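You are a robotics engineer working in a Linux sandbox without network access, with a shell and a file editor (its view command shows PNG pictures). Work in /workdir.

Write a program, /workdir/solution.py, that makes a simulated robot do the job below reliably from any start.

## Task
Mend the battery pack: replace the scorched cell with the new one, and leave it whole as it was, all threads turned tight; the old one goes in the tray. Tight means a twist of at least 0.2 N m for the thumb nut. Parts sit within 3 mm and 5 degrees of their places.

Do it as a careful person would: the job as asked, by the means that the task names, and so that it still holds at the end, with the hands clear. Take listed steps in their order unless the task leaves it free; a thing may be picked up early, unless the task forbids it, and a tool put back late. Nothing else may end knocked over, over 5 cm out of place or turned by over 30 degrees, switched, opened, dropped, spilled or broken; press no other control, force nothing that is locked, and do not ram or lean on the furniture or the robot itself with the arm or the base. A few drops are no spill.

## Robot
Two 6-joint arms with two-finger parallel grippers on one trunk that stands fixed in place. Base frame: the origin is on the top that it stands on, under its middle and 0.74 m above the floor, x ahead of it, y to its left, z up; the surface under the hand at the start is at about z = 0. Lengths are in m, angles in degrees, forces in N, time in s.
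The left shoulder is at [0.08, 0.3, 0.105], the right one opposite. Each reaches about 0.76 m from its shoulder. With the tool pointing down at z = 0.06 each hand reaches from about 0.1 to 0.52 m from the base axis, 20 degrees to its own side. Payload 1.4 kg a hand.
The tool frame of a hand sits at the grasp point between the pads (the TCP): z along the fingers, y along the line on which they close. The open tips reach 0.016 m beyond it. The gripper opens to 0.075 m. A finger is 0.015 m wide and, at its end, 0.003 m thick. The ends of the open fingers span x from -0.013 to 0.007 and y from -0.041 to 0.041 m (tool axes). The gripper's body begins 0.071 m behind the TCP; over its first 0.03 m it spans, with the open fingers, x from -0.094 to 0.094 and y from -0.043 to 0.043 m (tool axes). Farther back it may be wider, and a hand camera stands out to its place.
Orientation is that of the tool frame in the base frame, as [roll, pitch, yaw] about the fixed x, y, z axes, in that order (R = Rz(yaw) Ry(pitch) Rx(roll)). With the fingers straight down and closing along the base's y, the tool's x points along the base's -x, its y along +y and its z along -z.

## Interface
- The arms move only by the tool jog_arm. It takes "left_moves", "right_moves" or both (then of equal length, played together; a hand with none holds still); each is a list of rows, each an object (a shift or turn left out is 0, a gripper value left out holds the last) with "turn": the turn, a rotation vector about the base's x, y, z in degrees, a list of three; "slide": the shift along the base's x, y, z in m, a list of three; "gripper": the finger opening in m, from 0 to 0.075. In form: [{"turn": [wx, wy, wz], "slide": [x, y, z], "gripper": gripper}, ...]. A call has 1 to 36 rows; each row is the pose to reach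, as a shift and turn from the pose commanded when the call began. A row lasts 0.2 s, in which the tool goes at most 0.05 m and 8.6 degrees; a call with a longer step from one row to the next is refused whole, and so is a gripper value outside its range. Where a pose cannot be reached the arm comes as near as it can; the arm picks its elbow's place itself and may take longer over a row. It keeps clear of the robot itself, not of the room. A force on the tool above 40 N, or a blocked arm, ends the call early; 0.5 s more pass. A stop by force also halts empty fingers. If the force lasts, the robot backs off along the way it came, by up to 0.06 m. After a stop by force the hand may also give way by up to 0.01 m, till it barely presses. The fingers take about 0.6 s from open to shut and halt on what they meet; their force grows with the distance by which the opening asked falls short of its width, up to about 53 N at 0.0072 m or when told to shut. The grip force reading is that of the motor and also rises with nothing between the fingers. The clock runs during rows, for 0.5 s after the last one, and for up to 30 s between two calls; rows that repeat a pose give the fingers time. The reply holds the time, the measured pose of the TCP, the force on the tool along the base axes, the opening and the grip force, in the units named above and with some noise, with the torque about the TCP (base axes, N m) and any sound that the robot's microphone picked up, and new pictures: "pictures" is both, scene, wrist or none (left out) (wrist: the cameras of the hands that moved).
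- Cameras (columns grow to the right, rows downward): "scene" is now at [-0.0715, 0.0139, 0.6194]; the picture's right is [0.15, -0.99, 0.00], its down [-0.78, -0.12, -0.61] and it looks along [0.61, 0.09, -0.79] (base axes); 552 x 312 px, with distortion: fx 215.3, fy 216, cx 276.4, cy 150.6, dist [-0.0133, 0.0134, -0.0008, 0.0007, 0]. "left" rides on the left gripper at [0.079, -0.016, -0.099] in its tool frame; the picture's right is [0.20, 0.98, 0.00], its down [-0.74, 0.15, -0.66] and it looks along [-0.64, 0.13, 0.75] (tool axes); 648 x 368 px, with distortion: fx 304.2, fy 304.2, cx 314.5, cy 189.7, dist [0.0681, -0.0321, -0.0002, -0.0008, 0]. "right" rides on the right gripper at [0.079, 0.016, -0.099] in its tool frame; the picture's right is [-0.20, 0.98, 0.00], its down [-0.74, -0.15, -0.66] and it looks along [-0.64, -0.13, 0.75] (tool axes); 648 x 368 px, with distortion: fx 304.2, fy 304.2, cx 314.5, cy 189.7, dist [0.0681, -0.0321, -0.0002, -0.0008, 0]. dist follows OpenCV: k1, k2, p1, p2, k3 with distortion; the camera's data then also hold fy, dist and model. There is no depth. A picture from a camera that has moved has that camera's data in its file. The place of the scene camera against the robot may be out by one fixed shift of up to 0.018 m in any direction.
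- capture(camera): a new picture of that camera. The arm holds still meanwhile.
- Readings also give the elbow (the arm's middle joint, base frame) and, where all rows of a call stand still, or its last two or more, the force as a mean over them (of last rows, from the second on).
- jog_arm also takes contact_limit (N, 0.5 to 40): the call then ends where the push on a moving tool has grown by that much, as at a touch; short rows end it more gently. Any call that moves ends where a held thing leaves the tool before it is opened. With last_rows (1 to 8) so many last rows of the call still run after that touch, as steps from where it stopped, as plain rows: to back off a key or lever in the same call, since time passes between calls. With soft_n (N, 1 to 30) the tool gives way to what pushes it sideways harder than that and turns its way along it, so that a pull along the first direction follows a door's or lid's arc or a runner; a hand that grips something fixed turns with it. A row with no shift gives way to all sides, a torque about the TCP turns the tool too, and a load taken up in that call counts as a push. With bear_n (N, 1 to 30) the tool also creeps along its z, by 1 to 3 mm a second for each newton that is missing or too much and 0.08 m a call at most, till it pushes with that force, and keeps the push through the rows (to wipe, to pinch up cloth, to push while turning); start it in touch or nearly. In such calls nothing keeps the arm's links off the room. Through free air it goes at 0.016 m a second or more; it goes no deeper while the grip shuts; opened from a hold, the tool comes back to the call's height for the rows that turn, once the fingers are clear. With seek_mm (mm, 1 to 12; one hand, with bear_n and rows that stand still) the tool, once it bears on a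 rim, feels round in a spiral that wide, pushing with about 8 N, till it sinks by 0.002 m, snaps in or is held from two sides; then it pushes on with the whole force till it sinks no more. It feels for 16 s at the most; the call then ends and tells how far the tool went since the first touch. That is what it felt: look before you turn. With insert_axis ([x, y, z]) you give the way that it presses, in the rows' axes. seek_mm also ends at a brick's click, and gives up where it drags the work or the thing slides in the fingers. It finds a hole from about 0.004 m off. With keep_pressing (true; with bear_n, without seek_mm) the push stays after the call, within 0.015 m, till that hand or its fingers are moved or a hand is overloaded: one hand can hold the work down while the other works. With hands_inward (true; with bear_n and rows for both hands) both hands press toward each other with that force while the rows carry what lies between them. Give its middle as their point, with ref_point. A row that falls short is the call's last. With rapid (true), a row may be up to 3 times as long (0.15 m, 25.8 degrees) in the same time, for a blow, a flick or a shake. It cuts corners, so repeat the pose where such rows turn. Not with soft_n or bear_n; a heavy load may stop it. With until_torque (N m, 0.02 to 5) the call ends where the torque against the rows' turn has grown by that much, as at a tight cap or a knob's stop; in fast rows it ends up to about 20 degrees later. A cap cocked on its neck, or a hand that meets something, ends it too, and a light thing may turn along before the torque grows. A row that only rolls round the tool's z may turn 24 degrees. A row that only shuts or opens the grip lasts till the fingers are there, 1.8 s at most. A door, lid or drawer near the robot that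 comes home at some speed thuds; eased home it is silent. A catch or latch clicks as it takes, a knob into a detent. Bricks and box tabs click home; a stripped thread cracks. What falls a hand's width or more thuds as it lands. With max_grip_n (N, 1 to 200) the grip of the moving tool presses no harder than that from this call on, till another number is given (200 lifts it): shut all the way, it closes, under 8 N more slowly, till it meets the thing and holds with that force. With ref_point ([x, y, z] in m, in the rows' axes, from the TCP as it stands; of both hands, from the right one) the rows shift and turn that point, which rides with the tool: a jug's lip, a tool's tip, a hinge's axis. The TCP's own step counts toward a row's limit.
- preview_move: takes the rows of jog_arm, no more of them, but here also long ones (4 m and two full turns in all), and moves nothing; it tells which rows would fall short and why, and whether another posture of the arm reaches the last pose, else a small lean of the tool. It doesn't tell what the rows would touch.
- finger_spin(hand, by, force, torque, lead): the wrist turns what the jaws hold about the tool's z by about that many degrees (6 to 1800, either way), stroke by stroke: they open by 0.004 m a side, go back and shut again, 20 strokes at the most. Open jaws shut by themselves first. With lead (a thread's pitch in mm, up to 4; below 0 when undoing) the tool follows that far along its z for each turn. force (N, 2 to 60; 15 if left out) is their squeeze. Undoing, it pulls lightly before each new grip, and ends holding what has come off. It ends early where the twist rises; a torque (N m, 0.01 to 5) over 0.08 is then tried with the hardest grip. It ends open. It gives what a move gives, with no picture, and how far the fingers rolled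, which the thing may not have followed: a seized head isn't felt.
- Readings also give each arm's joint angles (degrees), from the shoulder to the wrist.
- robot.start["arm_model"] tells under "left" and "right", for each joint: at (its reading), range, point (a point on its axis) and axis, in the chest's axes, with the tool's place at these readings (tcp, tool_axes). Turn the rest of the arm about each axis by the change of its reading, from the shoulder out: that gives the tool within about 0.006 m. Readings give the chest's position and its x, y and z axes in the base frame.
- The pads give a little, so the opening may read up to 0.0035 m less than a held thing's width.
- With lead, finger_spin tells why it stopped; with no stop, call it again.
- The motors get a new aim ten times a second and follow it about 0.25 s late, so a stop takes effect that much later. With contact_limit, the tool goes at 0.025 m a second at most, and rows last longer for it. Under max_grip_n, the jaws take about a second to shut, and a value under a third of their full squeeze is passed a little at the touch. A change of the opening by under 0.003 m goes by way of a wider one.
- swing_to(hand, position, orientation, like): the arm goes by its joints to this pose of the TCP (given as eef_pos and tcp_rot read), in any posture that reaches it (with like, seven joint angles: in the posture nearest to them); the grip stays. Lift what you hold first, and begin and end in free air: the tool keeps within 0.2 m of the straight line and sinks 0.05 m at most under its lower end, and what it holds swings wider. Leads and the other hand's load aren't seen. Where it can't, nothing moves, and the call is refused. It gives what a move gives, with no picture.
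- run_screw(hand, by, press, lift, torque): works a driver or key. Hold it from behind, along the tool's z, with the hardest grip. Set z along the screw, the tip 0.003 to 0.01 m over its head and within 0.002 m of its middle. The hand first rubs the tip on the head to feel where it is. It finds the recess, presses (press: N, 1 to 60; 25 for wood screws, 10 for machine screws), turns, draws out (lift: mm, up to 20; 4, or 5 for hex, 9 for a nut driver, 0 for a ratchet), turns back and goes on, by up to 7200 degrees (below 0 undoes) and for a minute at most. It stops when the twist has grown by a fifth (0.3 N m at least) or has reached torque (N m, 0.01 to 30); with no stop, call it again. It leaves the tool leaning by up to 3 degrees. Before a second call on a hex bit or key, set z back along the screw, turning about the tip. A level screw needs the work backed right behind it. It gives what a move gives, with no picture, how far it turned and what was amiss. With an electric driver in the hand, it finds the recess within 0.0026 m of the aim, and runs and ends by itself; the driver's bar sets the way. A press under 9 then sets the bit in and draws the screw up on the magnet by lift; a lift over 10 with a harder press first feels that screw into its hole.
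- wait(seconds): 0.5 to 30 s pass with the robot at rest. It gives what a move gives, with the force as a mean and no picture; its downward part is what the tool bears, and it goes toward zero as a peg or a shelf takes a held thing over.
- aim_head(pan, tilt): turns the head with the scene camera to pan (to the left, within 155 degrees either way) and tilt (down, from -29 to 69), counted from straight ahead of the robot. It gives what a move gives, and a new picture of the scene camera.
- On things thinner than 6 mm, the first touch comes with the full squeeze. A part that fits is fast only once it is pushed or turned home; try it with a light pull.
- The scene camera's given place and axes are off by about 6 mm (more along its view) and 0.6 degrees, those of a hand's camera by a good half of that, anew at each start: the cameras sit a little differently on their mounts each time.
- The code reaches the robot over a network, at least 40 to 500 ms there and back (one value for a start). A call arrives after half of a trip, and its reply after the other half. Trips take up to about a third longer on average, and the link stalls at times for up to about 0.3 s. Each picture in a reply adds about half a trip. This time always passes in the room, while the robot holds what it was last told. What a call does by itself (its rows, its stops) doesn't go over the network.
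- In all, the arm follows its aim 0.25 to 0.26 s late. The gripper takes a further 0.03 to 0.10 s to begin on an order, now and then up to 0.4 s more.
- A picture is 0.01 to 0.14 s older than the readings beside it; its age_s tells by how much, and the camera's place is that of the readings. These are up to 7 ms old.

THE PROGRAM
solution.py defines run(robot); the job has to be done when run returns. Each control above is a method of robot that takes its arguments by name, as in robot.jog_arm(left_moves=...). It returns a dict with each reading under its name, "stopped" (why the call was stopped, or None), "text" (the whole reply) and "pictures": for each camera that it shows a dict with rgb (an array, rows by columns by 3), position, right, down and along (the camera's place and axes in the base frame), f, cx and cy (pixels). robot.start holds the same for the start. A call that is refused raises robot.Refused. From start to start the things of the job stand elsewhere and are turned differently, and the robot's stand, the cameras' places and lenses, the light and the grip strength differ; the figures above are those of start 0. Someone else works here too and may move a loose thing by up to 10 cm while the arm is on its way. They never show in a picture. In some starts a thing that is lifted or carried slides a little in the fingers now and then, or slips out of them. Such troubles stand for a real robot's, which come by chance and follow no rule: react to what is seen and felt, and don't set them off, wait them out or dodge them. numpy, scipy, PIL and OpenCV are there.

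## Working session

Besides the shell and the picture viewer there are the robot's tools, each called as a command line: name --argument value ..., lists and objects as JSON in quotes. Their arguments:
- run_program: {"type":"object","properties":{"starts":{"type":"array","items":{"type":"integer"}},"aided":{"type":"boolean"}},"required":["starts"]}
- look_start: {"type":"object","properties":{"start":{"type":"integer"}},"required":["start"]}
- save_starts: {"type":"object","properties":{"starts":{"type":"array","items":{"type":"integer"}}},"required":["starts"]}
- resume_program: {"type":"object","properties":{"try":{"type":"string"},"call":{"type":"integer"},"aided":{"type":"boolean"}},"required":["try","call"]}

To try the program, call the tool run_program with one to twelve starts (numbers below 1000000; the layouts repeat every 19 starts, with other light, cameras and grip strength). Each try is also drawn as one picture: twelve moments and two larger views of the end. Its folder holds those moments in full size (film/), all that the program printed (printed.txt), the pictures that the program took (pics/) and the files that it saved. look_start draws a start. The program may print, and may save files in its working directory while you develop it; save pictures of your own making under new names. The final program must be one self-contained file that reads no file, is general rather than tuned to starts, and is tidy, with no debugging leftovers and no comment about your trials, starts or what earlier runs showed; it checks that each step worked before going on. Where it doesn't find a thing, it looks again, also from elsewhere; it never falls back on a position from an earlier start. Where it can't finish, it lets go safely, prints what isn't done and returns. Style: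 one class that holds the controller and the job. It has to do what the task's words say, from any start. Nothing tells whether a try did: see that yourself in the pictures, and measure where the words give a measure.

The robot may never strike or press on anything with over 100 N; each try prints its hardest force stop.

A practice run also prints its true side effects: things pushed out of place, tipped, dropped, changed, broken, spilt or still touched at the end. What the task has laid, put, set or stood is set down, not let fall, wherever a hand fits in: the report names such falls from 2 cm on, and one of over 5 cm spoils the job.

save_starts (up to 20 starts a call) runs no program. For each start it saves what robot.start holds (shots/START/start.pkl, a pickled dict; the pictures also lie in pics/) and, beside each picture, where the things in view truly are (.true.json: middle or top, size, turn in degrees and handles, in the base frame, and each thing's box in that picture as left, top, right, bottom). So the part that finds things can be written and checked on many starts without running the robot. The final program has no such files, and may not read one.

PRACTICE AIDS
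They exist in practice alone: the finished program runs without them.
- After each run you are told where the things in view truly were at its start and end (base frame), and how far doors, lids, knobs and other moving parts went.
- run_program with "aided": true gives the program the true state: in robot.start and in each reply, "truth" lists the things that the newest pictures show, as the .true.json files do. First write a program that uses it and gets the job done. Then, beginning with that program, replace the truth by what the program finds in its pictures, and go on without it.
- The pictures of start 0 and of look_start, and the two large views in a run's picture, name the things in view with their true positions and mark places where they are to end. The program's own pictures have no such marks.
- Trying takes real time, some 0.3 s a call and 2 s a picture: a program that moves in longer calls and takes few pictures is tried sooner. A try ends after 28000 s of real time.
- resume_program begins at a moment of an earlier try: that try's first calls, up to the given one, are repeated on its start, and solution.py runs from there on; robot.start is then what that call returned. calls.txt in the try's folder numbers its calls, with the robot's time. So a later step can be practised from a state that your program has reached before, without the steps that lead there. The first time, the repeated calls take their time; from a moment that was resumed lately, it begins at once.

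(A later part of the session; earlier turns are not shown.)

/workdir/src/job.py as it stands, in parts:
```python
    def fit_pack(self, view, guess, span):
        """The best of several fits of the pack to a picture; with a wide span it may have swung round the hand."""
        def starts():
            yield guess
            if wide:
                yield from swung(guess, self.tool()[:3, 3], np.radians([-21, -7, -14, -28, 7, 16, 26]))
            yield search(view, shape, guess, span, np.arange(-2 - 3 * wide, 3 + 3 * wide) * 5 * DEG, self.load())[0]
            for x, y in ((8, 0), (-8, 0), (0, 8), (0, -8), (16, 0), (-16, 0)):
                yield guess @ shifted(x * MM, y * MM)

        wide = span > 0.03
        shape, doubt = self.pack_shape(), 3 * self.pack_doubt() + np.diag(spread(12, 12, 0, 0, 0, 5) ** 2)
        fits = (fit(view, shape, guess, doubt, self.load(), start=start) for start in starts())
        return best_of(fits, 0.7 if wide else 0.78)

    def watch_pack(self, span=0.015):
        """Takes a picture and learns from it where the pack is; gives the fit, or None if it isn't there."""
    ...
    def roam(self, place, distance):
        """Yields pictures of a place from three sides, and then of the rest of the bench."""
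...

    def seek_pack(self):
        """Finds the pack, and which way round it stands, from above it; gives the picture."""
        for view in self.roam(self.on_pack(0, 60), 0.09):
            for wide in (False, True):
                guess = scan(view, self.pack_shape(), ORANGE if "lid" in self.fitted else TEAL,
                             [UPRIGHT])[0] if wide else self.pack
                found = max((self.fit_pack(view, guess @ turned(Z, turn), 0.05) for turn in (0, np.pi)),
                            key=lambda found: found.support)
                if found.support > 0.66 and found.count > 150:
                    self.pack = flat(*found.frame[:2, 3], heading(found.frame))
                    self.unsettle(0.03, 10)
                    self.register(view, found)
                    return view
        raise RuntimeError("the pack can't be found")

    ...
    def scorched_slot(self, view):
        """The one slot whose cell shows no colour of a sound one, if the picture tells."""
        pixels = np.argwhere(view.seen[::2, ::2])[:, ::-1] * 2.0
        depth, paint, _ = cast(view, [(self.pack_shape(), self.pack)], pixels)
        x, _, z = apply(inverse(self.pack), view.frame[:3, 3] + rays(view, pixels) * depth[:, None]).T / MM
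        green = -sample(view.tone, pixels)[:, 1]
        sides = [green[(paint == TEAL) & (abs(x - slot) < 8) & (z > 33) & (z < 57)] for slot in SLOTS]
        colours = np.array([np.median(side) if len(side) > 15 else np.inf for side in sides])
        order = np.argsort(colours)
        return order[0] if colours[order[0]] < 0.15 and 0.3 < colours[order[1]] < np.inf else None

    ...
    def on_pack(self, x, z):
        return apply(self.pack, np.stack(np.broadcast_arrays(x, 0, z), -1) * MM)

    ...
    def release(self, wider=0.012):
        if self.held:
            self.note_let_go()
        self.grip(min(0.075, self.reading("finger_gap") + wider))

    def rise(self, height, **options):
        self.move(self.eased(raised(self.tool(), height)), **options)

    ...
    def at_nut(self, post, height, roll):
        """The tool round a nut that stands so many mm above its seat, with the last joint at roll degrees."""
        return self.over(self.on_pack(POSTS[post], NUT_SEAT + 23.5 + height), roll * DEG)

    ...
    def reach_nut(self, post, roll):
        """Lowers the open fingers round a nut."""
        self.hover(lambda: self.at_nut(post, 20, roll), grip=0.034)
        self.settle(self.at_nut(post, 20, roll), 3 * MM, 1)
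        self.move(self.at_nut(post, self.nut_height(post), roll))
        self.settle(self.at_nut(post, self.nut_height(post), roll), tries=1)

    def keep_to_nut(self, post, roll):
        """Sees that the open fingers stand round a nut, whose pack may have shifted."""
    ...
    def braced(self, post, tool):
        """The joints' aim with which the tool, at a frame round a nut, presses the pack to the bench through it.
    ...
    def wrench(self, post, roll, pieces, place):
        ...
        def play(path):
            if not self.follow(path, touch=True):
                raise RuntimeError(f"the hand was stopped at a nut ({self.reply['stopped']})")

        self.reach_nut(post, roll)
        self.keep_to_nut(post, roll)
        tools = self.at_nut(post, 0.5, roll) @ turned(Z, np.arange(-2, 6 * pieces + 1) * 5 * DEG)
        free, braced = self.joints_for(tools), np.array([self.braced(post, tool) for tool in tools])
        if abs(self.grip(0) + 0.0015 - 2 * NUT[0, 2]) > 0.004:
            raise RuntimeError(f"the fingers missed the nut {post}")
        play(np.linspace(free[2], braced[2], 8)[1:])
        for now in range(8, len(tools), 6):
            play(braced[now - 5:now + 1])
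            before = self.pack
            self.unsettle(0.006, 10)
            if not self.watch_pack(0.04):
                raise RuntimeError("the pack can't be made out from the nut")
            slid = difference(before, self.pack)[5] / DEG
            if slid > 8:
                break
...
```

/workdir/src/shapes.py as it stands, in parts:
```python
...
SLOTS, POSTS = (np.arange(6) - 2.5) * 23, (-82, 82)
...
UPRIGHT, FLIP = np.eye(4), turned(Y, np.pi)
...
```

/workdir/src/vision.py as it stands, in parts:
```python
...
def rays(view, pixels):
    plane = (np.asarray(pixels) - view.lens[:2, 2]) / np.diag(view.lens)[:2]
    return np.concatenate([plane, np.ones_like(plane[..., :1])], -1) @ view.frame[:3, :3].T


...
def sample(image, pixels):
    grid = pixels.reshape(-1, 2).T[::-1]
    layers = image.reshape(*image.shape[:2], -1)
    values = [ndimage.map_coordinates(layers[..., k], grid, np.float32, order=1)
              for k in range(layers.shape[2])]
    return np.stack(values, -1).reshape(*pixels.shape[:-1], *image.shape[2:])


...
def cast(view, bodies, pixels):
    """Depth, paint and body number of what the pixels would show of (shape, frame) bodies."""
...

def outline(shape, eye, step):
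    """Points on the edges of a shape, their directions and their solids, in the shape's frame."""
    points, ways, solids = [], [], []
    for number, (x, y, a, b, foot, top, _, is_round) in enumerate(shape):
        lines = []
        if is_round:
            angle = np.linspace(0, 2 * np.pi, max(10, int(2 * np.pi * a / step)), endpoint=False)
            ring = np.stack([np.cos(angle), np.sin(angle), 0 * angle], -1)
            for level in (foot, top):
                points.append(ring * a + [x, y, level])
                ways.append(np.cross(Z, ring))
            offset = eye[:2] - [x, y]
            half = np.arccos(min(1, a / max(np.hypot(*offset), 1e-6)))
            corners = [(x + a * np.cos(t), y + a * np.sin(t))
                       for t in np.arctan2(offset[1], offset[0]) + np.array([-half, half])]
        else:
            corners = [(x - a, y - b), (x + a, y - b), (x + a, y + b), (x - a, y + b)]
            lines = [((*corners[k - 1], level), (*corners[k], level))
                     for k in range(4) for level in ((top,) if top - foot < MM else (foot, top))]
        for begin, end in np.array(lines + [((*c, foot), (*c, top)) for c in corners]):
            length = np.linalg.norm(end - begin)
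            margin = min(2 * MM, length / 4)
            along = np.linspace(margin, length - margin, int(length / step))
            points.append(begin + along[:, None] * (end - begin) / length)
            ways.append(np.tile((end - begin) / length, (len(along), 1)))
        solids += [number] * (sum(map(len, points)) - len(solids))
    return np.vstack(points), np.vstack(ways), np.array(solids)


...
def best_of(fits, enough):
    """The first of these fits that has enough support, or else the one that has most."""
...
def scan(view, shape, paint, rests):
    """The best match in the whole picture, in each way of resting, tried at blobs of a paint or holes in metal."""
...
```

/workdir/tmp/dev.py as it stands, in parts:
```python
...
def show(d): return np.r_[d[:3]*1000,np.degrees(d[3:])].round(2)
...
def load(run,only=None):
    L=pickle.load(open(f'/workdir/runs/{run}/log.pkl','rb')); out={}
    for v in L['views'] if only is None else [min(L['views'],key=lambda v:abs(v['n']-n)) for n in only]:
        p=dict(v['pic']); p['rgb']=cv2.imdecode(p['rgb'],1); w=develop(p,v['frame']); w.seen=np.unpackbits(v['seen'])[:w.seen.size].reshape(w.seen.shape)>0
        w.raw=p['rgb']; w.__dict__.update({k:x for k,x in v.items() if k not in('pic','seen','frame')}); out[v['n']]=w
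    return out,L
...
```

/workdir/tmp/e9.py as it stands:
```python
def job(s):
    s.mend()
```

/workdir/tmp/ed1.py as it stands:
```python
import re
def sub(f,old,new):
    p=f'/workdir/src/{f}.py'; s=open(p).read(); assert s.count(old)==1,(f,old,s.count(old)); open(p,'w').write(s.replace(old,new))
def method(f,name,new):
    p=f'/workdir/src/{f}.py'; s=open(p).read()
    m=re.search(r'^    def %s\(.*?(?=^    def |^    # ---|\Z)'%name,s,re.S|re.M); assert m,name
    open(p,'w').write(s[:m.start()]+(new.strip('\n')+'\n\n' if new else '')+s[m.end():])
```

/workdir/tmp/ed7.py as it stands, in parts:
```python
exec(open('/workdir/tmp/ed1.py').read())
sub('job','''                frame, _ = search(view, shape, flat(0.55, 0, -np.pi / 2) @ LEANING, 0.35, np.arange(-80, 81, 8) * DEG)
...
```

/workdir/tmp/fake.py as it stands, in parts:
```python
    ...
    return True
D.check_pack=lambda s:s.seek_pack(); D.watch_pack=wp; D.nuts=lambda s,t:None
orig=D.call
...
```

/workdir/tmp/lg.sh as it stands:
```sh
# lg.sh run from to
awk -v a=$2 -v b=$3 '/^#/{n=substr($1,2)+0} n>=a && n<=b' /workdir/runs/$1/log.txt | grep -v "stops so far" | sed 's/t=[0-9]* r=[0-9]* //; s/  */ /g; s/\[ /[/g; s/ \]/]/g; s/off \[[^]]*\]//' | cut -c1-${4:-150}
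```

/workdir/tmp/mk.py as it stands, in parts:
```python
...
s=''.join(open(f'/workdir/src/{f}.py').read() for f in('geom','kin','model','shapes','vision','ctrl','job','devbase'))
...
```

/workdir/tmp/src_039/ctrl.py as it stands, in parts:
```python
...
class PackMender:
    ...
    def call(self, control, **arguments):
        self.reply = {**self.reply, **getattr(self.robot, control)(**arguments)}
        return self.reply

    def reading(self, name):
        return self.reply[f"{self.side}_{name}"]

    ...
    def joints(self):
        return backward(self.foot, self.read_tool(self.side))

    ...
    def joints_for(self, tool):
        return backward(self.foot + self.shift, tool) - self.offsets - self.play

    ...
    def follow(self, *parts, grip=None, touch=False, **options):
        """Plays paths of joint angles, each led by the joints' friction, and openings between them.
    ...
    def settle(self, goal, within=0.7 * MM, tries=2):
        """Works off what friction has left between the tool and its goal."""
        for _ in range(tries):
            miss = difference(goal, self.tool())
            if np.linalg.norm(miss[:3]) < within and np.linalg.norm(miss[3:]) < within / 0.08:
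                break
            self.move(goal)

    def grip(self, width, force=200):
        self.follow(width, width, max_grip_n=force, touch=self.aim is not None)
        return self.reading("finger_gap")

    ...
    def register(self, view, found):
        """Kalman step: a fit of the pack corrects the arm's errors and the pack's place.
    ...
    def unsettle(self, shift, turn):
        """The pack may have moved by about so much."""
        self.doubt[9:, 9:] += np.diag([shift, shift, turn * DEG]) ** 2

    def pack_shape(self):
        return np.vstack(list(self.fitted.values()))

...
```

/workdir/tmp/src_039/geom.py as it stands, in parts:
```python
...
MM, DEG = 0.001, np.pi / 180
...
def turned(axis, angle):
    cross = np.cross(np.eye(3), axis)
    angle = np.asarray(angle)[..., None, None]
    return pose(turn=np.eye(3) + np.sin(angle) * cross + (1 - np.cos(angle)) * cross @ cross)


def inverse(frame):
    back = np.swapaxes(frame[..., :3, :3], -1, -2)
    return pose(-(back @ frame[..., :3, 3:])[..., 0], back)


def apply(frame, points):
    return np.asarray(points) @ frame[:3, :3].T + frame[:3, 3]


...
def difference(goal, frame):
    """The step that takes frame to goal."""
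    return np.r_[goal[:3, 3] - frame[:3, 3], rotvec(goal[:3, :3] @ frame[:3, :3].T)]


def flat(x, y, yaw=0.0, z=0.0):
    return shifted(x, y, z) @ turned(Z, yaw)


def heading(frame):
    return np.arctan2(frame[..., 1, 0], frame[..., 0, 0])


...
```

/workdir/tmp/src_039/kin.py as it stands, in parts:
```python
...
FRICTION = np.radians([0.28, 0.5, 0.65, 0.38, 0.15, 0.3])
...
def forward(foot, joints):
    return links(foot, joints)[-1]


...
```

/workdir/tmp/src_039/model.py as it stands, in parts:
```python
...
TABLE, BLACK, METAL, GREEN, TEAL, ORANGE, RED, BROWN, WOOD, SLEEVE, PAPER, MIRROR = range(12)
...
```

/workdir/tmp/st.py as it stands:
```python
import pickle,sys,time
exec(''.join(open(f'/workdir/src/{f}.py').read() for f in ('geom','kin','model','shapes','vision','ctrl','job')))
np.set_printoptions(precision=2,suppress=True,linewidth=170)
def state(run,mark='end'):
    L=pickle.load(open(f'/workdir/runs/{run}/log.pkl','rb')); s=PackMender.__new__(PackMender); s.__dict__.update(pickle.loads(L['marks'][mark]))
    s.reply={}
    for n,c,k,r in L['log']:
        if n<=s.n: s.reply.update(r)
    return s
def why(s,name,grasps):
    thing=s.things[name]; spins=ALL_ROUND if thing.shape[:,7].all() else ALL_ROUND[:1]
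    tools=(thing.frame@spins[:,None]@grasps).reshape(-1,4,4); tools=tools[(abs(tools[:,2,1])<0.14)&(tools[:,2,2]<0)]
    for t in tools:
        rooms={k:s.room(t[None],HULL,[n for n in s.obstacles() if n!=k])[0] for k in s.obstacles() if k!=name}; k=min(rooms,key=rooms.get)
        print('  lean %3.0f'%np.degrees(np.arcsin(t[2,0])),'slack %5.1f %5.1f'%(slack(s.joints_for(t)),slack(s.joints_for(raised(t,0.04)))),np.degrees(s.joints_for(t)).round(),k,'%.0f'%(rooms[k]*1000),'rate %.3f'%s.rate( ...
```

```bash
cd /workdir && bash tmp/lg.sh 041_start55 372 436 150 | cut -c1-150; echo; bash tmp/lg.sh 041_start55 436 475 150 | grep -E "wrench|MARK|>|nut h"; echo ------; grep -n -B12 -A8 Trying runs/041_start61/log.txt | cut -c1-170
```

```text
#373 grip 0.034 tool [423.5 -199.2 101.6] F [-1.2, -1.1, 0.6] [0.06, -0.05, -0.07] gap 0.0344 0.0
#374 move [423.5 -199.2 121.6] miss [-1.5 -0.5 2.2 -0.1 0.3 0.1] F [-2.2, 0.4, -0.8]
>> wrench 0 50 1 slid 21
#374 MARK tighten_nut 1
#375 travel to [286. -297. 119.] [13. -15. 119. 74. -1. -98.] room 9 miss [1.2 0.5 1.3 0. 0.2 -0.2]
#376 pack 0.86 754 [4.5 0.4 -0.1 -0.5 0.2 1.7]  at [358.8 -248.3] -143.8
#377 move [292.6 -296.7 118.5] miss [0.2 -1. 1. -0.4 -0.1 -0.2] F [1.7, 2.2, 1.0]
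#378 move [292.6 -296.7 98.6] miss [0.1 -0. -0.8 0.2 0. -0.] F [3.1, -0.5, 2.1]
#379 move [292.6 -296.7 98.6] miss [0.1 0.5 -0.6 0.2 0. 0.1] F [-0.5, -0.3, 0.3]
#380 grip 0.000 tool [293.3 -297.4 99.6] F [1.1, 0.2, 1.5] [-0.02, 0.19, -0.03] gap 0.023 51.4
>> wrench 1 -98 the hand was stopped at a nut (stopped in row 9 (right hand): the forc stop
Trying again: the hand was stopped at a nut (stopped in row 9 (right hand): the force on the tool passed its limit at 40 N (the readings are from afte
#382 grip 0.033 tool [293.1 -296.9 98.8] F [-0.4, -0.5, 1.8] [-0.01, 0.01, 0.0] gap 0.0332 0.1
#383 move [293.1 -296.9 138.8] miss [0.9 -0.1 3.5 0. -0.9 -0.1] F [-0.2, -0.8, -1.7]
#384 travel to [359. -248. 118.] [14. 14. 90. 75. -1. -22.] room 9 miss [0.3 -0.3 -0.2 0.2 0. -0.2]
#385 pack 0.91 481 [0.9 -1.5 0.2 -0.4 0.2 0.2]  at [359.8 -248.1] -143.7
#386 move [359.8 -248.1 78.5] miss [0.7 -1. -0.8 -0.1 0.1 0.1] F [-1.9, -1.3, -0.3]
#387 move [359.8 -248.1 78.5] miss [0.3 0.4 -0.2 -0. -0. 0.2] F [-1.2, 0.5, 0.1]
#388 grip 0.000 tool [359.3 -248.3 78.7] F [-2.0, -1.6, 1.0] [0.06, -0.05, -0.01] gap 0.0263 50.6
#389 move [359.3 -248.3 92.7] miss [-2.5 -1.8 7. -0.2 0.2 -0.1] F [-5.0, -2.3, -6.6]
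#390 move [359.3 -248.3 87.7] miss [-0.1 0.1 2.1 0.1 -0.5 -0.] F [-1.6, 0.9, -5.1]
#391 move [338.3 -248.5 87.7] miss [-0.8 0.7 2. 0. -0.5 -0.] F [3.0, 1.0, -4.7]
#392 touch [338.3 -248.5 71.7] miss [1.5 1.9 -7.3 0.1 0.2 -0.1] F [4.0, -0.2, -1.4]
#393 grip 0.038 tool [336.5 -249.3 80.2] F [2.5, 0.4, 0.7] [0.03, 0.05, 0.04] gap 0.0383 0.0
#394 move [336.5 -249.3 115.2] miss [1.1 1.1 -9. -0. 0.7 0.1] F [-0.5, -1.1, 0.3]
#395 pack 0.86 432 [-0.4 0.2 0.2 -0.2 0.1 0.]  at [337.7 -249.7] -143.5
#396 travel to [272. -298. 119.] [13. -17. 120. 76. -1. -98.] room 9 miss [0.1 0.3 -2.1 -0.1 0.1 0.2]
#397 pack 0.87 759 [-0.8 -2.8 -0.4 -0.5 0.3 -0.]  at [338.2 -249.8] -143.5
#398 move [272.3 -298.6 98.6] miss [0.9 -0.4 -0.8 -0.1 0.3 -0.2] F [-0.9, -1.2, 1.2]
#399 move [272.3 -298.6 98.6] miss [0.5 0.1 -0.7 -0. 0.2 0.] F [-2.3, -0.9, 0.9]
#400 grip 0.000 tool [272.2 -298.7 99.6] F [-2.4, 1.0, 1.3] [-0.05, 0.11, -0.04] gap 0.023 51.4
>> wrench 1 -98 the hand was stopped at a nut (stopped in row 9 (right hand): the forc stop
Trying again: the hand was stopped at a nut (stopped in row 9 (right hand): the force on the tool passed its limit at 40 N (the readings are from afte
#402 grip 0.033 tool [272.6 -299.9 98.1] F [-1.0, -1.0, 0.8] [-0.04, 0.0, -0.01] gap 0.0333 0.1
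#403 move [272.6 -299.9 138.1] miss [0.5 -0.2 3.7 -0.1 -0.7 0.] F [-1.2, -0.3, -0.5]
#404 travel to [272. -299. 119.] [13. -17. 120. 76. -1. -98.] room 9 miss [0. -0.2 -0.8 0.3 -0.2 -0.1]
#405 pack 0.86 762 [0.2 -3.3 -0.1 -0.5 0.3 1.2]  at [339.5 -250.6] -142.6
#406 move [274.3 -300.3 118.5] miss [0.4 -0.2 0.7 -0.3 -0. 0.] F [-0.6, -0.4, -0.3]
#407 move [274.3 -300.3 98.6] miss [0.8 -0.2 -0.6 -0.1 0.1 0.] F [-0.4, -0.5, -0.7]
#408 move [274.3 -300.3 98.6] miss [0.4 -0.3 -0.5 -0. 0.1 0.] F [-0.8, 0.3, 0.9]
#409 grip 0.000 tool [274.1 -300.1 99.2] F [-0.6, -0.9, -0.4] [-0.02, 0.1, 0.03] gap 0.0231 51.2
>> wrench 1 -98 the hand was stopped at a nut (stopped in row 9 (right hand): the forc stop
Trying again: the hand was stopped at a nut (stopped in row 9 (right hand): the force on the tool passed its limit at 40 N (the readings are from afte
#411 grip 0.033 tool [273.5 -300.4 98.6] F [-2.1, -0.6, 0.6] [-0.04, 0.02, 0.0] gap 0.0331 0.1
#412 move [273.5 -300.4 138.6] miss [-0.3 -0.1 3.8 0.1 -0.7 0.] F [-1.4, -0.3, -0.6]
#413 travel to [274. -300. 119.] [13. -17. 120. 76. -1. -98.] room 9 miss [0.5 -0.2 -0.3 0.1 -0. -0.1]
#414 pack 0.87 767 [1.4 -3.7 -0.4 -0.6 0.3 0.4]  at [341.1 -251.] -142.3
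#415 move [276.3 -301.2 118.5] miss [0.6 -0.8 -0.1 -0.3 0.1 -0.2] F [-1.6, 0.5, -0.3]
#416 move [276.3 -301.2 98.6] miss [0.3 -0.4 -0.9 -0.1 -0. 0.] F [-1.1, -0.2, 1.5]
#417 move [276.3 -301.2 98.6] miss [0.1 0. -0.9 -0. -0. 0.1] F [0.0, 0.0, 1.3]
#418 grip 0.000 tool [276.4 -301.2 99.7] F [-0.3, 0.3, -0.4] [-0.03, 0.17, -0.01] gap 0.0234 51.1
 > #420 z 97.1 F [1.9, -0.1, 16.7] T [0.06, 0.17, 0.1] gap 0.0234 across 46
#421 pack 0.79 416 [0.4 -0.3 -1.3 0.1 0.3 0.1]  at [343.4 -252.3] -142.1
 > #422 z 97.9 F [1.9, -0.1, 17.3] T [0.13, 0.16, 0.16] gap 0.0234 across 75
#423 pack 0.79 296 [3.4 -3.1 0. -0.2 0.1 -3.4]  at [346.9 -254.6] -145.4
 > #424 z 97.2 F [-1.8, -0.6, 14.1] T [0.36, 0.17, 0.25] gap 0.0234 across 78
#425 pack 0.80 288 [3.4 -9.8 -1. -0.2 -0.2 -5.9]  at [348.7 -262.9] -151.1
 > #426 z 98.2 F [-0.8, -0.3, 17.3] T [0.6, 0.04, 0.36] gap 0.0235 across 55
#427 pack 0.93 472 [4.3 -16.3 0.7 -0.7 -0.4 -10.3]  at [350.7 -271.] -160.1
#430 grip 0.034 tool [275.7 -298.2 98.4] F [1.3, 0.1, 1.4] [-0.08, -0.02, -0.06] gap 0.0343 0.1
#431 move [275.7 -298.2 118.4] miss [-0.4 0.6 2.9 0.2 -0.2 0.1] F [0.1, 0.2, -0.6]
>> wrench 1 -98 7 slid 9
#432 travel to [284. -313. 119.] [-8. -4. 109. 73. -1. 30.] room 9 miss [1.2 -0.3 -0. 0.2 -0.1 -0.1]
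#433 pack 0.83 788 [-11.5 6.5 -1.3 -0.8 0.1 2.3]  at [338.3 -253.8] -140.7
#434 travel to [275. -306. 119.] [-8. -6. 111. 73. -1. 30.] room 9 miss [-0.4 1.4 -1.6 -0.1 0.2 0.2]
#435 pack 0.87 835 [-1.4 -2.2 -1.1 -0.6 0.1 0.4]  at [337.9 -253.4] -140.4
#436 move [274.7 -305.6 98.6] miss [-0.4 -1.8 -0.6 -0.5 0. -0.3] F [-1.3, -0.4, 0.5]

 > #440 z 96.5 F [-2.1, -1.6, 16.6] T [0.39, -0.26, 0.28] gap 0.0234 across 14
>> wrench 1 30 1 slid 21
 > #453 z 97.2 F [-2.0, -0.9, 16.9] T [0.29, -0.33, 0.32] gap 0.0231 across 18
>> wrench 1 32 1 slid 25
#458 MARK put_pack_back
#471 MARK check_pack
>> nut height 0.4 support 0.95 59
>> nut height 0.1 support 0.93 79
#473 MARK end
------
322-#377 t=987 r=1694 grip 0.000 tool [ 437.9 -277.8   98.5] F [3.3, 0.0, 1.6] [0.01, 0.3, -0.01] gap 0.023 59.6
323-   > #379 t=992 r=1704 z 94.9 F [-0.3, -1.4, 11.8] T [-0.1, 0.68, 0.14] gap 0.0233 across 5
324-#380 t=992 r=1706 pack 0.92 773 [-1.3  4.6 -2.7  0.1  0.4  0.2] off [-0.1  0.4  3.8 -1.4 -0.3] at [ 358.3 -252.7] -15.4
325-   > #381 t=996 r=1714 z 98.2 F [2.7, 0.9, 13.6] T [-0.13, 0.46, 0.15] gap 0.0233 across 25
326-#382 t=996 r=1715 pack 0.90 593 [ 0.8 -0.5 -0.1 -0.3  0.1 -1.2] off [-0.1  0.4  3.9 -1.4 -0.3] at [ 359.7 -251.8] -16.5
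327-   > #383 t=999 r=1722 z 98.3 F [1.9, 2.2, 12.8] T [-0.13, 0.36, 0.14] gap 0.0233 across 53
328-#384 t=999 r=1725 pack 0.91 485 [ 0.2 -1.6 -0.1 -0.2  0.1 -0.3] off [-0.2  0.4  3.9 -1.4 -0.4] at [ 360.8 -252.2] -16.8
329-   > #385 t=1002 r=1732 z 98.3 F [-5.6, 0.0, 9.0] T [-0.14, 0.2, 0.24] gap 0.0233 across 83
330-#386 t=1002 r=1734 pack 0.91 442 [ 2.7  5.2  0.5  0.3  0.1 -5. ] off [-0.2  0.5  3.9 -1.4 -0.4] at [ 364.3 -249.1] -21.7
331-   > #387 t=1006 r=1741 z 97.8 F [-1.1, -0.8, 11.8] T [-0.23, 0.37, 0.27] gap 0.0232 across 72
332-#388 t=1006 r=1767 pack poor 0.45 210 [ 23.6  34.6   0.6   0.4  -0.8 -28.3]
333->> wrench 1 -98 the pack can't be made out from the nut stop
334:Trying again: the pack can't be made out from the nut
335-   !! 389 None ["right hand out of reach, approached as far as the arm can: row 1 (row 1: the arm can't take that pose from this posture; short by 0.0 m and 4.0 degre
336-#389 t=1023 r=1799 grip 0.033 tool [ 444.  -282.5   99.1] F [-1.9, 0.8, 1.0] [0.01, 0.03, 0.0] gap 0.0336 0.1
337-#390 t=1025 r=1800 move [ 444.  -282.5  139.1] miss [-1.6 -0.3 -2.8  0.1  2.9 -0.9] F [-4.6, 0.7, -1.9]
338-#391 t=1032 r=1803 travel to [ 440. -279.  119.] [  9.  18.  85.  73.   1. -98.] room 9 miss [ 1.7  1.1 -0.5  0.1  0.1 -0.3]
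339-#392 t=1032 r=1817 pack poor 0.16 133 [ 7.2  3.  -0.7  0.1 -0.2 -3.8]
340-#393 t=1045 r=1822 travel to [ 345. -254.  150.] [ 9. 10. 88. 79.  2. -5.] room 20 miss [ 0.7  0.5  2.  -0.1 -0.7 -0.1]
341-#394 t=1045 r=1857 pack 0.87 743 [ 0.   0.  -0.7  0.2  0.  -0. ] off [-0.2  0.5  3.9 -1.4 -0.4] at [ 392.1 -220.3] -50.0
342-#395 t=1074 r=1871 travel to [ 445. -283.  119.] [  9.  20.  82.  74.   2. -98.] room 9 miss [-0.2 -0.8  2.  -0.6 -0.6  0.2]
```

```bash
cd /workdir && cat src/kin.py | head -40; python3 - <<'E'
import pickle,numpy as np
L=pickle.load(open('runs/041_start55/log.pkl','rb'))
for n,c,k,r in L['log']:
    if n in(380,381,400,401,409,410,418,419,420):
        print(n,c,r['time_s'],r['right_eef_pos'],r['right_tcp_rot'],r['right_contact_force'],r['right_ft_torque'],r['right_joint angles'])
        if n in(381,419):
            for m in k['right_moves']: print('     ',np.round(np.array(m['slide'])*1000,1),np.round(m['turn'],1))
E
```

```text
# ---------------------------------------------------------------- the arm's geometry

SHOULDER, UPPER_ARM, FOREARM, WRIST = 0.02, 0.264, np.array([0.245, 0, 0.06]), 0.0706
HAND = np.array([0.044, 0, 0.1697])
LIMITS = np.radians([[-145, -85, 8, -85.5, -85, -114], [145, 115, 170, 85.5, 85, 114]])
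FRICTION = np.radians([0.28, 0.5, 0.65, 0.38, 0.15, 0.3])
PLAY = np.radians([0.5, 0.25, 0.25, 0.3, 0.35, 0.45])
STIFFNESS = np.array([80, 80, 80, 10, 10, 10])


def links(foot, joints):
    """The frames of the six links and of the tool."""
    frames = [pose(foot)]
    for place, axis, angle in zip(
            (0 * X, SHOULDER * X, UPPER_ARM * Z, FOREARM, WRIST * X, 0 * X), (Z, Y, Y, Y, Z, X),
            np.moveaxis(joints - [0, 0, np.pi / 2, 0, 0, 0], -1, 0)):
        frames.append(frames[-1] @ pose(place) @ turned(axis, angle))
    return frames[1:] + [frames[-1] @ turned(Y, np.pi / 2) @ pose(HAND)]


def forward(foot, joints):
    return links(foot, joints)[-1]


def levers(foot, joints, point):
    """How each joint shifts (upper rows) and turns (lower rows) a point that rides with the tool."""
    frames = np.array(links(foot, joints)[:6])
    axes = frames[range(6), :3, [2, 1, 1, 1, 2, 0]]
    return np.vstack([np.cross(axes, point - frames[:, :3, 3]).T, axes.T])


def backward(foot, tool):
    """The joint angles for tool frames; NaN beyond the arm's length."""
    x, y, z = np.moveaxis(tool[..., :3, 3] - tool[..., :3, :3] @ HAND - foot, -1, 0)
    turn = np.arctan2(y, x)
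    rest = turned(Z, -turn) @ tool @ turned(Y, -np.pi / 2)
    pitch = np.arctan2(-rest[..., 2, 0], rest[..., 0, 0])
    out, up = np.hypot(x, y) - SHOULDER - WRIST * np.cos(pitch), z + WRIST * np.sin(pitch)
380 jog_arm 1104.0 [0.2926, -0.2973, 0.1029] [-178.7, -1.6, -69.5] [1.1, 0.2, 1.5] [-0.02, 0.19, -0.03] [12.5, -12.3, 0.0, 120.8, 69.9, 91.4, -98.0]
381 jog_arm 1106.6 [0.2928, -0.2971, 0.1019] [179.6, -1.6, -68.9] [-1.1, -0.5, 1.2] [-0.05, -0.09, 0.03] [12.7, -10.6, 0.0, 119.8, 71.1, 91.7, -98.4]
      [-7.5  1.8 -9.3] [0.2 3.  0.4]
      [ -9.8   2.9 -13. ] [0.4 4.2 0.6]
      [-12.3   3.8 -16.6] [0.6 5.4 0.7]
      [-14.8   4.8 -20.1] [0.8 6.6 0.8]
      [-17.4   5.7 -23.6] [1.  7.8 0.8]
      [-20.    6.6 -26.9] [1.2 9.  0.9]
      [-22.8   7.5 -30.2] [ 1.4 10.2  0.9]
      [-22.8   7.5 -30.2] [ 1.4 10.2  0.9]
      [-17.8   7.5 -26.1] [1.6 8.7 0.5]
400 jog_arm 1152.4 [0.2713, -0.2989, 0.1028] [-178.7, -1.4, -68.9] [-2.4, 1.0, 1.3] [-0.05, 0.11, -0.04] [13.1, -17.2, 0.0, 124.5, 71.2, 91.2, -98.0]
401 jog_arm 1155.1 [0.2727, -0.3001, 0.1013] [178.9, -1.8, -68.0] [-1.8, -1.7, 1.3] [-0.03, -0.14, 0.04] [13.4, -14.9, 0.0, 123.2, 72.5, 92.0, -98.6]
409 jog_arm 1168.3 [0.2737, -0.3006, 0.1026] [-178.8, -1.3, -69.5] [-0.6, -0.9, -0.4] [-0.02, 0.1, 0.03] [12.5, -16.5, 0.0, 124.0, 71.2, 91.1, -98.0]
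410 jog_arm 1171.0 [0.2742, -0.3009, 0.1019] [179.1, -1.7, -69.0] [-2.2, -0.7, 3.1] [0.01, -0.14, 0.06] [12.9, -14.5, 0.0, 122.8, 72.4, 91.8, -98.1]
418 jog_arm 1184.3 [0.2764, -0.3021, 0.1028] [-178.8, -1.3, -70.1] [-0.3, 0.3, -0.4] [-0.03, 0.17, -0.01] [12.0, -15.8, 0.0, 123.5, 71.0, 91.2, -98.0]
419 jog_arm 1187.1 [0.276, -0.3014, 0.0986] [178.8, -1.3, -69.4] [-4.2, -0.3, 14.9] [0.05, -0.49, 0.08] [12.4, -13.7, 0.0, 122.9, 71.8, 91.5, -98.2]
      [-6.8  1.6 -9. ] [-0.   2.8  0.8]
      [ -9.1   2.3 -12.5] [0.2 4.  0.8]
      [-11.5   3.3 -15.9] [0.4 5.1 0.8]
      [-14.    4.3 -19.3] [0.6 6.3 0.9]
      [-16.5   5.3 -22.5] [0.8 7.4 1. ]
      [-19.1   6.2 -25.7] [1.  8.6 1. ]
      [-21.7   7.2 -28.8] [1.2 9.8 1.1]
      [-21.7   7.2 -28.8] [1.2 9.8 1.1]
      [-16.8   7.1 -24.8] [1.4 8.2 0.7]
420 jog_arm 1189.5 [0.2777, -0.302, 0.0992] [179.6, -0.7, -98.4] [1.9, -0.1, 16.7] [0.06, 0.17, 0.1] [10.9, -8.8, 0.0, 118.7, 70.7, 90.5, -70.7]
```

```bash
cd /workdir && python3 - <<'E'
# force after the bracing call against the arm's stretch, over all recent runs
import pickle,numpy as np,glob,re
rows=[]
for d in sorted(glob.glob('runs/041_*')+glob.glob('runs/035_*')):
    L=pickle.load(open(d+'/log.pkl','rb')); lg={n:(c,k,r) for n,c,k,r in L['log']}
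    if 'tighten_nut 0' not in L['marks']: continue
    st=pickle.loads(L['marks']['tighten_nut 0']); h=st['side']; n0=st['n']; n1=pickle.loads(L['marks'].get('put_pack_back',L['marks']['end']))['n']
    for n in range(n0,n1):
        if n+1 in lg and n in lg and lg[n][0]=='jog_arm' and lg[n][1][h+'_moves'][-1].get('gripper')==0:
            r=lg[n+1][2]; p=np.array(r[h+'_eef_pos']); rows.append((np.hypot(*(p-st['foot'])[:2]),r[h+'_contact_force'][2],np.linalg.norm(r[h+'_contact_force']),lg[n+1][1][h+'_moves'][-1]['slide'][2]*1000,bool(r['stopped'])))
R=np.array(rows)
for a in np.arange(0.16,0.44,0.02):
    m=(R[:,0]>=a)&(R[:,0]<a+0.02)
    if m.any(): print('%.2f n=%d Fz mean %.1f max %.1f |F| max %.1f dz %.1f stops %d'%(a,m.sum(),R[m,1].mean(),R[m,1].max(),R[m,2].max(),R[m,3].mean(),R[m,4].sum()))
E
```

```text
0.18 n=15 Fz mean 15.2 max 19.1 |F| max 19.2 dz -20.1 stops 0
0.20 n=12 Fz mean 14.6 max 22.1 |F| max 22.1 dz -21.9 stops 2
0.22 n=18 Fz mean 14.9 max 18.8 |F| max 19.0 dz -23.2 stops 1
0.24 n=10 Fz mean 14.1 max 15.7 |F| max 16.5 dz -25.1 stops 0
0.26 n=1 Fz mean -5.9 max -5.9 |F| max 6.2 dz 14.0 stops 0
0.28 n=9 Fz mean 13.1 max 17.3 |F| max 17.6 dz -23.2 stops 0
0.30 n=28 Fz mean 15.1 max 18.7 |F| max 19.0 dz -29.5 stops 0
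0.32 n=27 Fz mean 15.2 max 19.9 |F| max 20.2 dz -29.9 stops 0
0.34 n=15 Fz mean 12.1 max 19.4 |F| max 19.5 dz -25.1 stops 0
0.36 n=25 Fz mean 14.5 max 18.6 |F| max 18.8 dz -34.4 stops 0
0.38 n=6 Fz mean 15.9 max 19.6 |F| max 19.7 dz -39.2 stops 0
```

```bash
cd /workdir && cat > tmp/ed8.py <<'E'
exec(open('/workdir/tmp/ed1.py').read())
sub('vision','''def outline(shape''','''def painted(view, shape, frame, paint):
    """The visible points of a shape that have a paint, in the shape's frame, and their tones in the picture."""
    pixels = np.argwhere(view.seen[::2, ::2])[:, ::-1] * 2.0
    depth, paints, _ = cast(view, [(shape, frame)], pixels)
    pixels, depth = pixels[paints == paint], depth[paints == paint, None]
    return apply(inverse(frame), view.frame[:3, 3] + rays(view, pixels) * depth), sample(view.tone, pixels)


def outline(shape''')
sub('job','''        pixels = np.argwhere(view.seen[::2, ::2])[:, ::-1] * 2.0
        depth, paint, _ = cast(view, [(self.pack_shape(), self.pack)], pixels)
        x, _, z = apply(inverse(self.pack), view.frame[:3, 3] + rays(view, pixels) * depth[:, None]).T / MM
        green = -sample(view.tone, pixels)[:, 1]
        sides = [green[(paint == TEAL) & (abs(x - slot) < 8) & (z > 33) & (z < 57)] for slot in SLOTS]
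''','''        points, tone = painted(view, self.pack_shape(), self.pack, TEAL)
        x, _, z = points.T / MM
        sides = [-tone[(abs(x - slot) < 8) & (z > 33) & (z < 57), 1] for slot in SLOTS]
''')
method('job','seek_pack','''
    def right_way_round(self, view, frame):
        """Whether the picture is red where a pack at this frame is; its outline is much the same both ways."""
        redness = painted(view, self.pack_shape(), frame, RED)[1][:, 1]
        return len(redness) > 10 and (redness > 0.5).mean() > 0.3

    def seek_pack(self):
        """Finds the pack, and which way round it stands, from above it; gives the picture."""
        for view in self.roam(self.on_pack(0, 60), 0.09):
            for wide in (False, True):
                guess = scan(view, self.pack_shape(), ORANGE if "lid" in self.fitted else TEAL,
                             [UPRIGHT])[0] if wide else self.pack
                for turn in (0, np.pi):
                    found = self.fit_pack(view, guess @ turned(Z, turn), 0.05)
                    if found.support > 0.66 and found.count > 150 and self.right_way_round(view, found.frame):
                        self.pack = flat(*found.frame[:2, 3], heading(found.frame))
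                        self.unsettle(0.03, 10)
                        self.register(view, found)
                        return view
        raise RuntimeError("the pack can't be found")
''')
sub('job','return best_of(fits, 0.7 if wide else 0.78)','return best_of(fits, 0.75 if wide else 0.78)')
E
python3 tmp/ed8.py
cat > tmp/e25.py <<'E'
def job(s):
    post,roll=1,-98
    def raw(q0,qs):
        st=forward(s.foot,q0); rows=[difference(forward(s.foot,q),st) for q in qs]
        r=s.call('jog_arm',**{s.side+'_moves':[{'slide':d[:3].tolist(),'turn':(d[3:]/DEG).tolist()} for d in rows]})
        print('>>',show(rows[-1]),'F',s.reading('contact_force'),s.reading('ft_torque'),np.round(s.reading('joint angles'),1),r['stopped'] and r['stopped'][:20]); return r['stopped']
    for trial in range(4):
        s.reach_nut(post,roll); s.keep_to_nut(post,roll)
        tool=s.at_nut(post,0.5,roll); free,br=s.joints_for(tool),s.braced(post,tool)
        s.grip(0); q=s.joints(); lead=FRICTION*np.sign(br-free); print('>> trial',trial,np.degrees(br-free).round(2),np.degrees(free-q).round(2))
        ramp=list(np.linspace(free,br,8)[1:]+lead)
        if trial==0:
            for g in ramp+[br]:
                if raw(q,[g]): break
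                q=g
        if trial==1: raw(q,ramp+[ramp[-1]]) or raw(ramp[-1],[br])
        if trial==2: raw(q,ramp+[ramp[-1],br])
        if trial==3: raw(q,list(np.linspace(free,br,8)[1:])+[br,br])
        s.aim=None; s.follow(np.array([free])); s.release(0.011); s.rise(0.02)
E
python3 tmp/mk.py tmp/e25.py runs/041_start55 'tighten_nut 1'
```

```text
resume at call 374
```

resume_program --try "runs/041_start55" --call 374 --aided true

```text
start 55: the program ran to its end; ended at 1172 s after 47 calls; force stops 3, the hardest at 40 N; side effects: none; picture: runs/044_start55/film.png
truly, at the start (base frame, m): pack base middle [0.385, -0.178, 0.047], turned -141.0 degrees; cell middle [0.43, -0.142, 0.038], turned -141.0 degrees; cell middle [0.412, -0.157, 0.038], turned -141.0 degrees; cell middle [0.394, -0.171, 0.038], turned -141.0 degrees; cell middle [0.258, -0.152, 0.033], turned -74.0 degrees; cell middle [0.358, -0.2, 0.038], turned -141.0 degrees; cell middle [0.34, -0.214, 0.038], turned -141.0 degrees; cell spacer middle [0.385, -0.178, 0.067], turned -141.0 degrees; contact board middle [0.385, -0.178, 0.081], turned -141.0 degrees; thumb nut middle [0.449, -0.127, 0.083], turned -141.0 degrees; thumb nut middle [0.321, -0.23, 0.083], turned -141.0 degrees; scorched cell middle [0.376, -0.186, 0.038], turned -141.0 degrees; pack scrap top [0.43, 0.15, 0.004], turned -90.0 degrees; cell holder middle [0.3, 0.21, 0.012], turned -90.0 degrees; tray middle [0.43, 0.15, 0.018], turned -90.0 degrees; leaflet middle [0.602, -0.157, 0.133], turned -88.0 degrees
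truly, at the end (base frame, m): pack base middle [0.358, -0.251, 0.047], turned -145.0 degrees; cell middle [0.405, -0.218, 0.038], turned -145.0 degrees; cell middle [0.386, -0.231, 0.038], turned -144.0 degrees; cell middle [0.368, -0.244, 0.038], turned -145.0 degrees; cell middle [0.349, -0.257, 0.038], turned -179.0 degrees; cell middle [0.33, -0.27, 0.038], turned -145.0 degrees; cell middle [0.311, -0.283, 0.038], turned -145.0 degrees; cell spacer middle [0.358, -0.25, 0.067], turned -145.0 degrees; contact board middle [0.358, -0.25, 0.081], turned -145.0 degrees; thumb nut middle [0.426, -0.204, 0.083], turned 21.0 degrees; thumb nut middle [0.291, -0.297, 0.083], turned 95.0 degrees; scorched cell middle [0.433, 0.159, 0.037], turned 30.0 degrees; pack scrap top [0.43, 0.15, 0.004], turned -90.0 degrees; cell holder middle [0.3, 0.21, 0.012], turned -90.0 degrees; tray middle [0.43, 0.15, 0.018], turned -90.0 degrees; leaflet middle [0.602, -0.157, 0.133], turned -88.0 degrees
```

```bash
cd /workdir; grep ">>" runs/044_start55/log.txt | cut -c1-210
```

```text
>> trial 0 [ 0.25  4.75  1.57  1.6   3.17 -0.46] [-0.04  0.15 -0.02  0.02  0.21 -0.18]
>> [-6.7  2.1 -9.3  0.2  2.9  0.8] F [0.3, -0.9, 8.0] [0.17, -0.11, -0.09] [ 12.8 -12.4   0.  121.1  69.9  91.2 -98. ] None
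>> [-2.4  1.  -3.7  0.2  1.2  0.1] F [-3.3, -1.4, 6.5] [0.02, -0.27, -0.08] [ 12.8 -12.    0.  120.8  70.2  91.3 -98. ] None
>> [-2.5  1.  -3.6  0.2  1.2  0.1] F [-2.0, 0.5, 10.1] [0.06, -0.31, -0.02] [ 12.9 -12.    0.  120.9  70.2  91.2 -98. ] None
>> [-2.5  0.9 -3.5  0.2  1.2  0.1] F [-5.1, -0.2, 11.0] [0.05, -0.46, 0.03] [ 13.  -11.4   0.  120.6  70.6  91.5 -98.1] None
>> [-2.6  0.9 -3.5  0.2  1.2  0.1] F [-3.5, 0.1, 13.4] [0.02, -0.44, 0.0] [ 13.1 -11.    0.  120.3  70.8  91.6 -98.1] None
>> [-2.7  0.9 -3.4  0.2  1.2  0.1] F [-1.3, -2.3, 15.7] [0.35, -0.17, 0.07] [ 13.2 -10.3   0.  120.1  71.1  91.8 -98.1] None
>> [-2.7  0.9 -3.3  0.2  1.2  0. ] F [-1.7, 1.6, 15.1] [-0.07, -0.41, -0.13] [ 13.  -10.    0.  120.   71.2  91.7 -98.4] None
>> [ 5.  -0.4  4.1  0.2 -1.5 -0.6] F [-1.0, 0.2, 4.3] [-0.05, -0.1, 0.04] [ 13.1 -10.3   0.  119.7  71.3  92.2 -98.3] stopped in row 1 (ri
>> trial 1 [ 0.25  4.77  1.56  1.57  3.13 -0.46] [ 0.16  0.06 -0.03  0.08  0.19  0.03]
>> [-22.2   8.5 -30.1   1.4  10.1   1.2] F [-3.3, 0.5, 17.2] [-0.05, -0.46, 0.02] [ 12.9  -9.6   0.  119.7  71.   91.9 -98.2] None
>> [ 5.  -0.4  4.2  0.1 -1.5 -0.6] F [-0.2, -0.8, 1.1] [0.0, -0.14, 0.04] [ 12.8  -9.7   0.  119.2  71.2  92.5 -98.1] stopped in row 1 (ri
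>> trial 2 [ 0.25  4.79  1.55  1.6   3.1  -0.45] [ 0.06 -0.14 -0.19  0.07 -0.04 -0.16]
>> [-16.2   7.1 -24.4   1.4   8.1   0.8] F [-1.5, -0.5, 13.2] [0.09, -0.53, 0.0] [ 12.1  -9.3   0.  119.3  71.1  90.9 -98.2] None
>> trial 3 [ 0.26  4.78  1.57  1.71  3.03 -0.45] [-0.07 -0.08 -0.05  0.06  0.   -0.15]
>> [-17.3   6.2 -24.9   1.3   8.5   0.6] F [-0.3, 0.6, 1.0] [-0.04, -0.12, 0.01] [ 12.3 -10.9   0.  120.   71.   91.3 -97.9] stopped in row 8 (ri
```

```bash
cd /workdir && cat > tmp/e25.py <<'E'
def job(s):
    global TILT,TILTING,BRACING
    post=1; T0,M0,B0=TILT,TILTING,BRACING
    for roll in (-98,-68,-38,30):
        s.reach_nut(post,roll); s.keep_to_nut(post,roll)
        for name,kt,kb,g in (('as is',1,1,200),('no tilt',0,1,200),('half tilt',.5,1,200),('80%',.8,.8,200),('grip 35',1,1,35)):
            TILT,TILTING,BRACING=T0*kt,M0*kt,B0*kb; out=[]
            for rep in range(4):
                tool=s.at_nut(post,0.5,roll); free,br=s.joints_for(tool),s.braced(post,tool)
                s.settle(tool,1.5*MM,1); s.grip(0,g)
                ok=s.follow(np.linspace(free,br,8)[1:],touch=True); F=s.reading('contact_force')[2]
                if ok: ok=2*s.follow(np.array([br,br]),touch=True) or 1
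                out.append('%s%.0f'%(['STOP','stop',''][int(ok)],F))
                s.follow(np.linspace(s.aim if s.aim is not None else s.joints(),free,5)[1:]); s.release(0.008)
            print('>>',roll,'across %.0f'%np.degrees(np.arcsin(abs(tool[:3,1]@s.pack[:3,1]))),name,out)
            s.watch_pack()
        s.rise(0.02)
E
python3 tmp/mk.py tmp/e25.py runs/041_start55 'tighten_nut 1'
```

```text
resume at call 374
```

resume_program --try "runs/041_start55" --call 374 --aided true

```text
start 55: the program ran to its end; ended at 1991 s after 465 calls; force stops 3, the hardest at 40 N; side effects: none; picture: runs/045_start55/film.png
truly, at the start (base frame, m): pack base middle [0.385, -0.178, 0.047], turned -141.0 degrees; cell middle [0.43, -0.142, 0.038], turned -141.0 degrees; cell middle [0.412, -0.157, 0.038], turned -141.0 degrees; cell middle [0.394, -0.171, 0.038], turned -141.0 degrees; cell middle [0.258, -0.152, 0.033], turned -74.0 degrees; cell middle [0.358, -0.2, 0.038], turned -141.0 degrees; cell middle [0.34, -0.214, 0.038], turned -141.0 degrees; cell spacer middle [0.385, -0.178, 0.067], turned -141.0 degrees; contact board middle [0.385, -0.178, 0.081], turned -141.0 degrees; thumb nut middle [0.449, -0.127, 0.083], turned -141.0 degrees; thumb nut middle [0.321, -0.23, 0.083], turned -141.0 degrees; scorched cell middle [0.376, -0.186, 0.038], turned -141.0 degrees; pack scrap top [0.43, 0.15, 0.004], turned -90.0 degrees; cell holder middle [0.3, 0.21, 0.012], turned -90.0 degrees; tray middle [0.43, 0.15, 0.018], turned -90.0 degrees; leaflet middle [0.602, -0.157, 0.133], turned -88.0 degrees
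truly, at the end (base frame, m): pack base middle [0.397, -0.275, 0.047], turned -135.0 degrees; cell middle [0.437, -0.234, 0.038], turned -134.0 degrees; cell middle [0.421, -0.25, 0.038], turned -134.0 degrees; cell middle [0.405, -0.266, 0.038], turned -134.0 degrees; cell middle [0.388, -0.283, 0.038], turned -168.0 degrees; cell middle [0.372, -0.299, 0.038], turned -134.0 degrees; cell middle [0.356, -0.316, 0.038], turned -134.0 degrees; cell spacer middle [0.397, -0.274, 0.067], turned -135.0 degrees; contact board middle [0.397, -0.274, 0.081], turned -135.0 degrees; thumb nut middle [0.454, -0.216, 0.083], turned 32.0 degrees; thumb nut middle [0.339, -0.333, 0.083], turned 107.0 degrees; scorched cell middle [0.433, 0.159, 0.037], turned 30.0 degrees; pack scrap top [0.43, 0.15, 0.004], turned -90.0 degrees; cell holder middle [0.3, 0.21, 0.012], turned -90.0 degrees; tray middle [0.43, 0.15, 0.018], turned -90.0 degrees; leaflet middle [0.602, -0.157, 0.133], turned -88.0 degrees
```

```bash
cd /workdir; d=$(ls -d runs/0*_start55 | tail -1); grep ">>" $d/log.txt | cut -c1-210
```

```text
>> -98 across 15 as is ['15', '13', 'STOP2', '13']
>> -98 across 16 no tilt ['14', '14', '13', '12']
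>> -98 across 15 half tilt ['14', '12', '13', '12']
>> -98 across 16 80% ['11', '12', '9', '12']
>> -98 across 15 grip 35 ['13', '12', '11', '12']
>> -68 across 46 as is ['14', '13', 'STOP0', 'STOP0']
>> -68 across 45 no tilt ['15', '14', '14', '14']
>> -68 across 45 half tilt ['13', '13', '13', '14']
>> -68 across 45 80% ['10', '10', '11', '12']
>> -68 across 45 grip 35 ['10', '10', '11', '14']
>> -38 across 78 as is ['13', '13', '14', '12']
>> -38 across 78 no tilt ['16', '16', '17', '16']
>> -38 across 78 half tilt ['18', '19', '18', '18']
>> -38 across 78 80% ['14', '16', '14', '10']
>> -38 across 77 grip 35 ['13', '14', '13', '10']
>> 30 across 23 as is ['16', '13', '14', '13']
>> 30 across 23 no tilt ['14', '14', '9', '15']
>> 30 across 22 half tilt ['20', '13', '15', '14']
>> 30 across 21 80% ['12', '10', '11', '11']
>> 30 across 20 grip 35 ['13', '10', '10', '3']
```

```bash
cd /workdir && cat > tmp/ed9.py <<'E'
exec(open('/workdir/tmp/ed1.py').read())
sub('job','''        play(np.linspace(free[2], braced[2], 8)[1:])
''','''        ramp = np.linspace(free[2], braced[2], 8)
        if not self.follow(ramp[1:], touch=True):
            play(ramp[1:6])
''')
E
python3 tmp/ed9.py
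cat > tmp/dir3.py <<'E'
exec(open('/workdir/tmp/st.py').read())
exec('def load'+open('/workdir/tmp/dev.py').read().split('def load')[1].split('def plain')[0])
for run in sys.argv[1:]:
    s=state(run,'get_bearings'); V,L=load(run,[4]); v=V[4]
    for n,c,k,r in L['log']:
        if n<=4: s.reply.update(r)
    s.mount=v.mount; s.roam=lambda *a:[v]; reg=s.register
    def register(v,f): print(run,'%.2f'%f.support,f.count,np.degrees(heading(f.frame)).round(),(difference(f.frame,s.pack)*[1e3,1e3,1e3,57,57,57]).round(1),end=' '); reg(v,f)
    s.register=register; print(s.scorched_slot(s.seek_pack()))
E
sed -i 's/^D.check_pack=/D.right_way_round=lambda s,*a:True\nD.check_pack=/' tmp/fake.py
python3 tmp/dir3.py 041_start58 041_start56 041_start52 041_start59; python3 tmp/mk.py tmp/e9.py; python3 tmp/fake.py 18 | tail -1
```

```text
041_start58 0.87 839 -132.0 [ 0.   0.   6.1 -4.7  0.2  0.1] 3
041_start56 0.89 604 -110.0 [ 0.   0.  -0.9  0.5  0.6  0. ] 3
041_start52 0.88 610 -22.0 [ 0.   0.  -0.8  0.6  2.   0. ] None
041_start59 0.88 634 -138.0 [ 0.   0.   6.4  2.4 -2.6  0. ] 3
The pack is mended.
```

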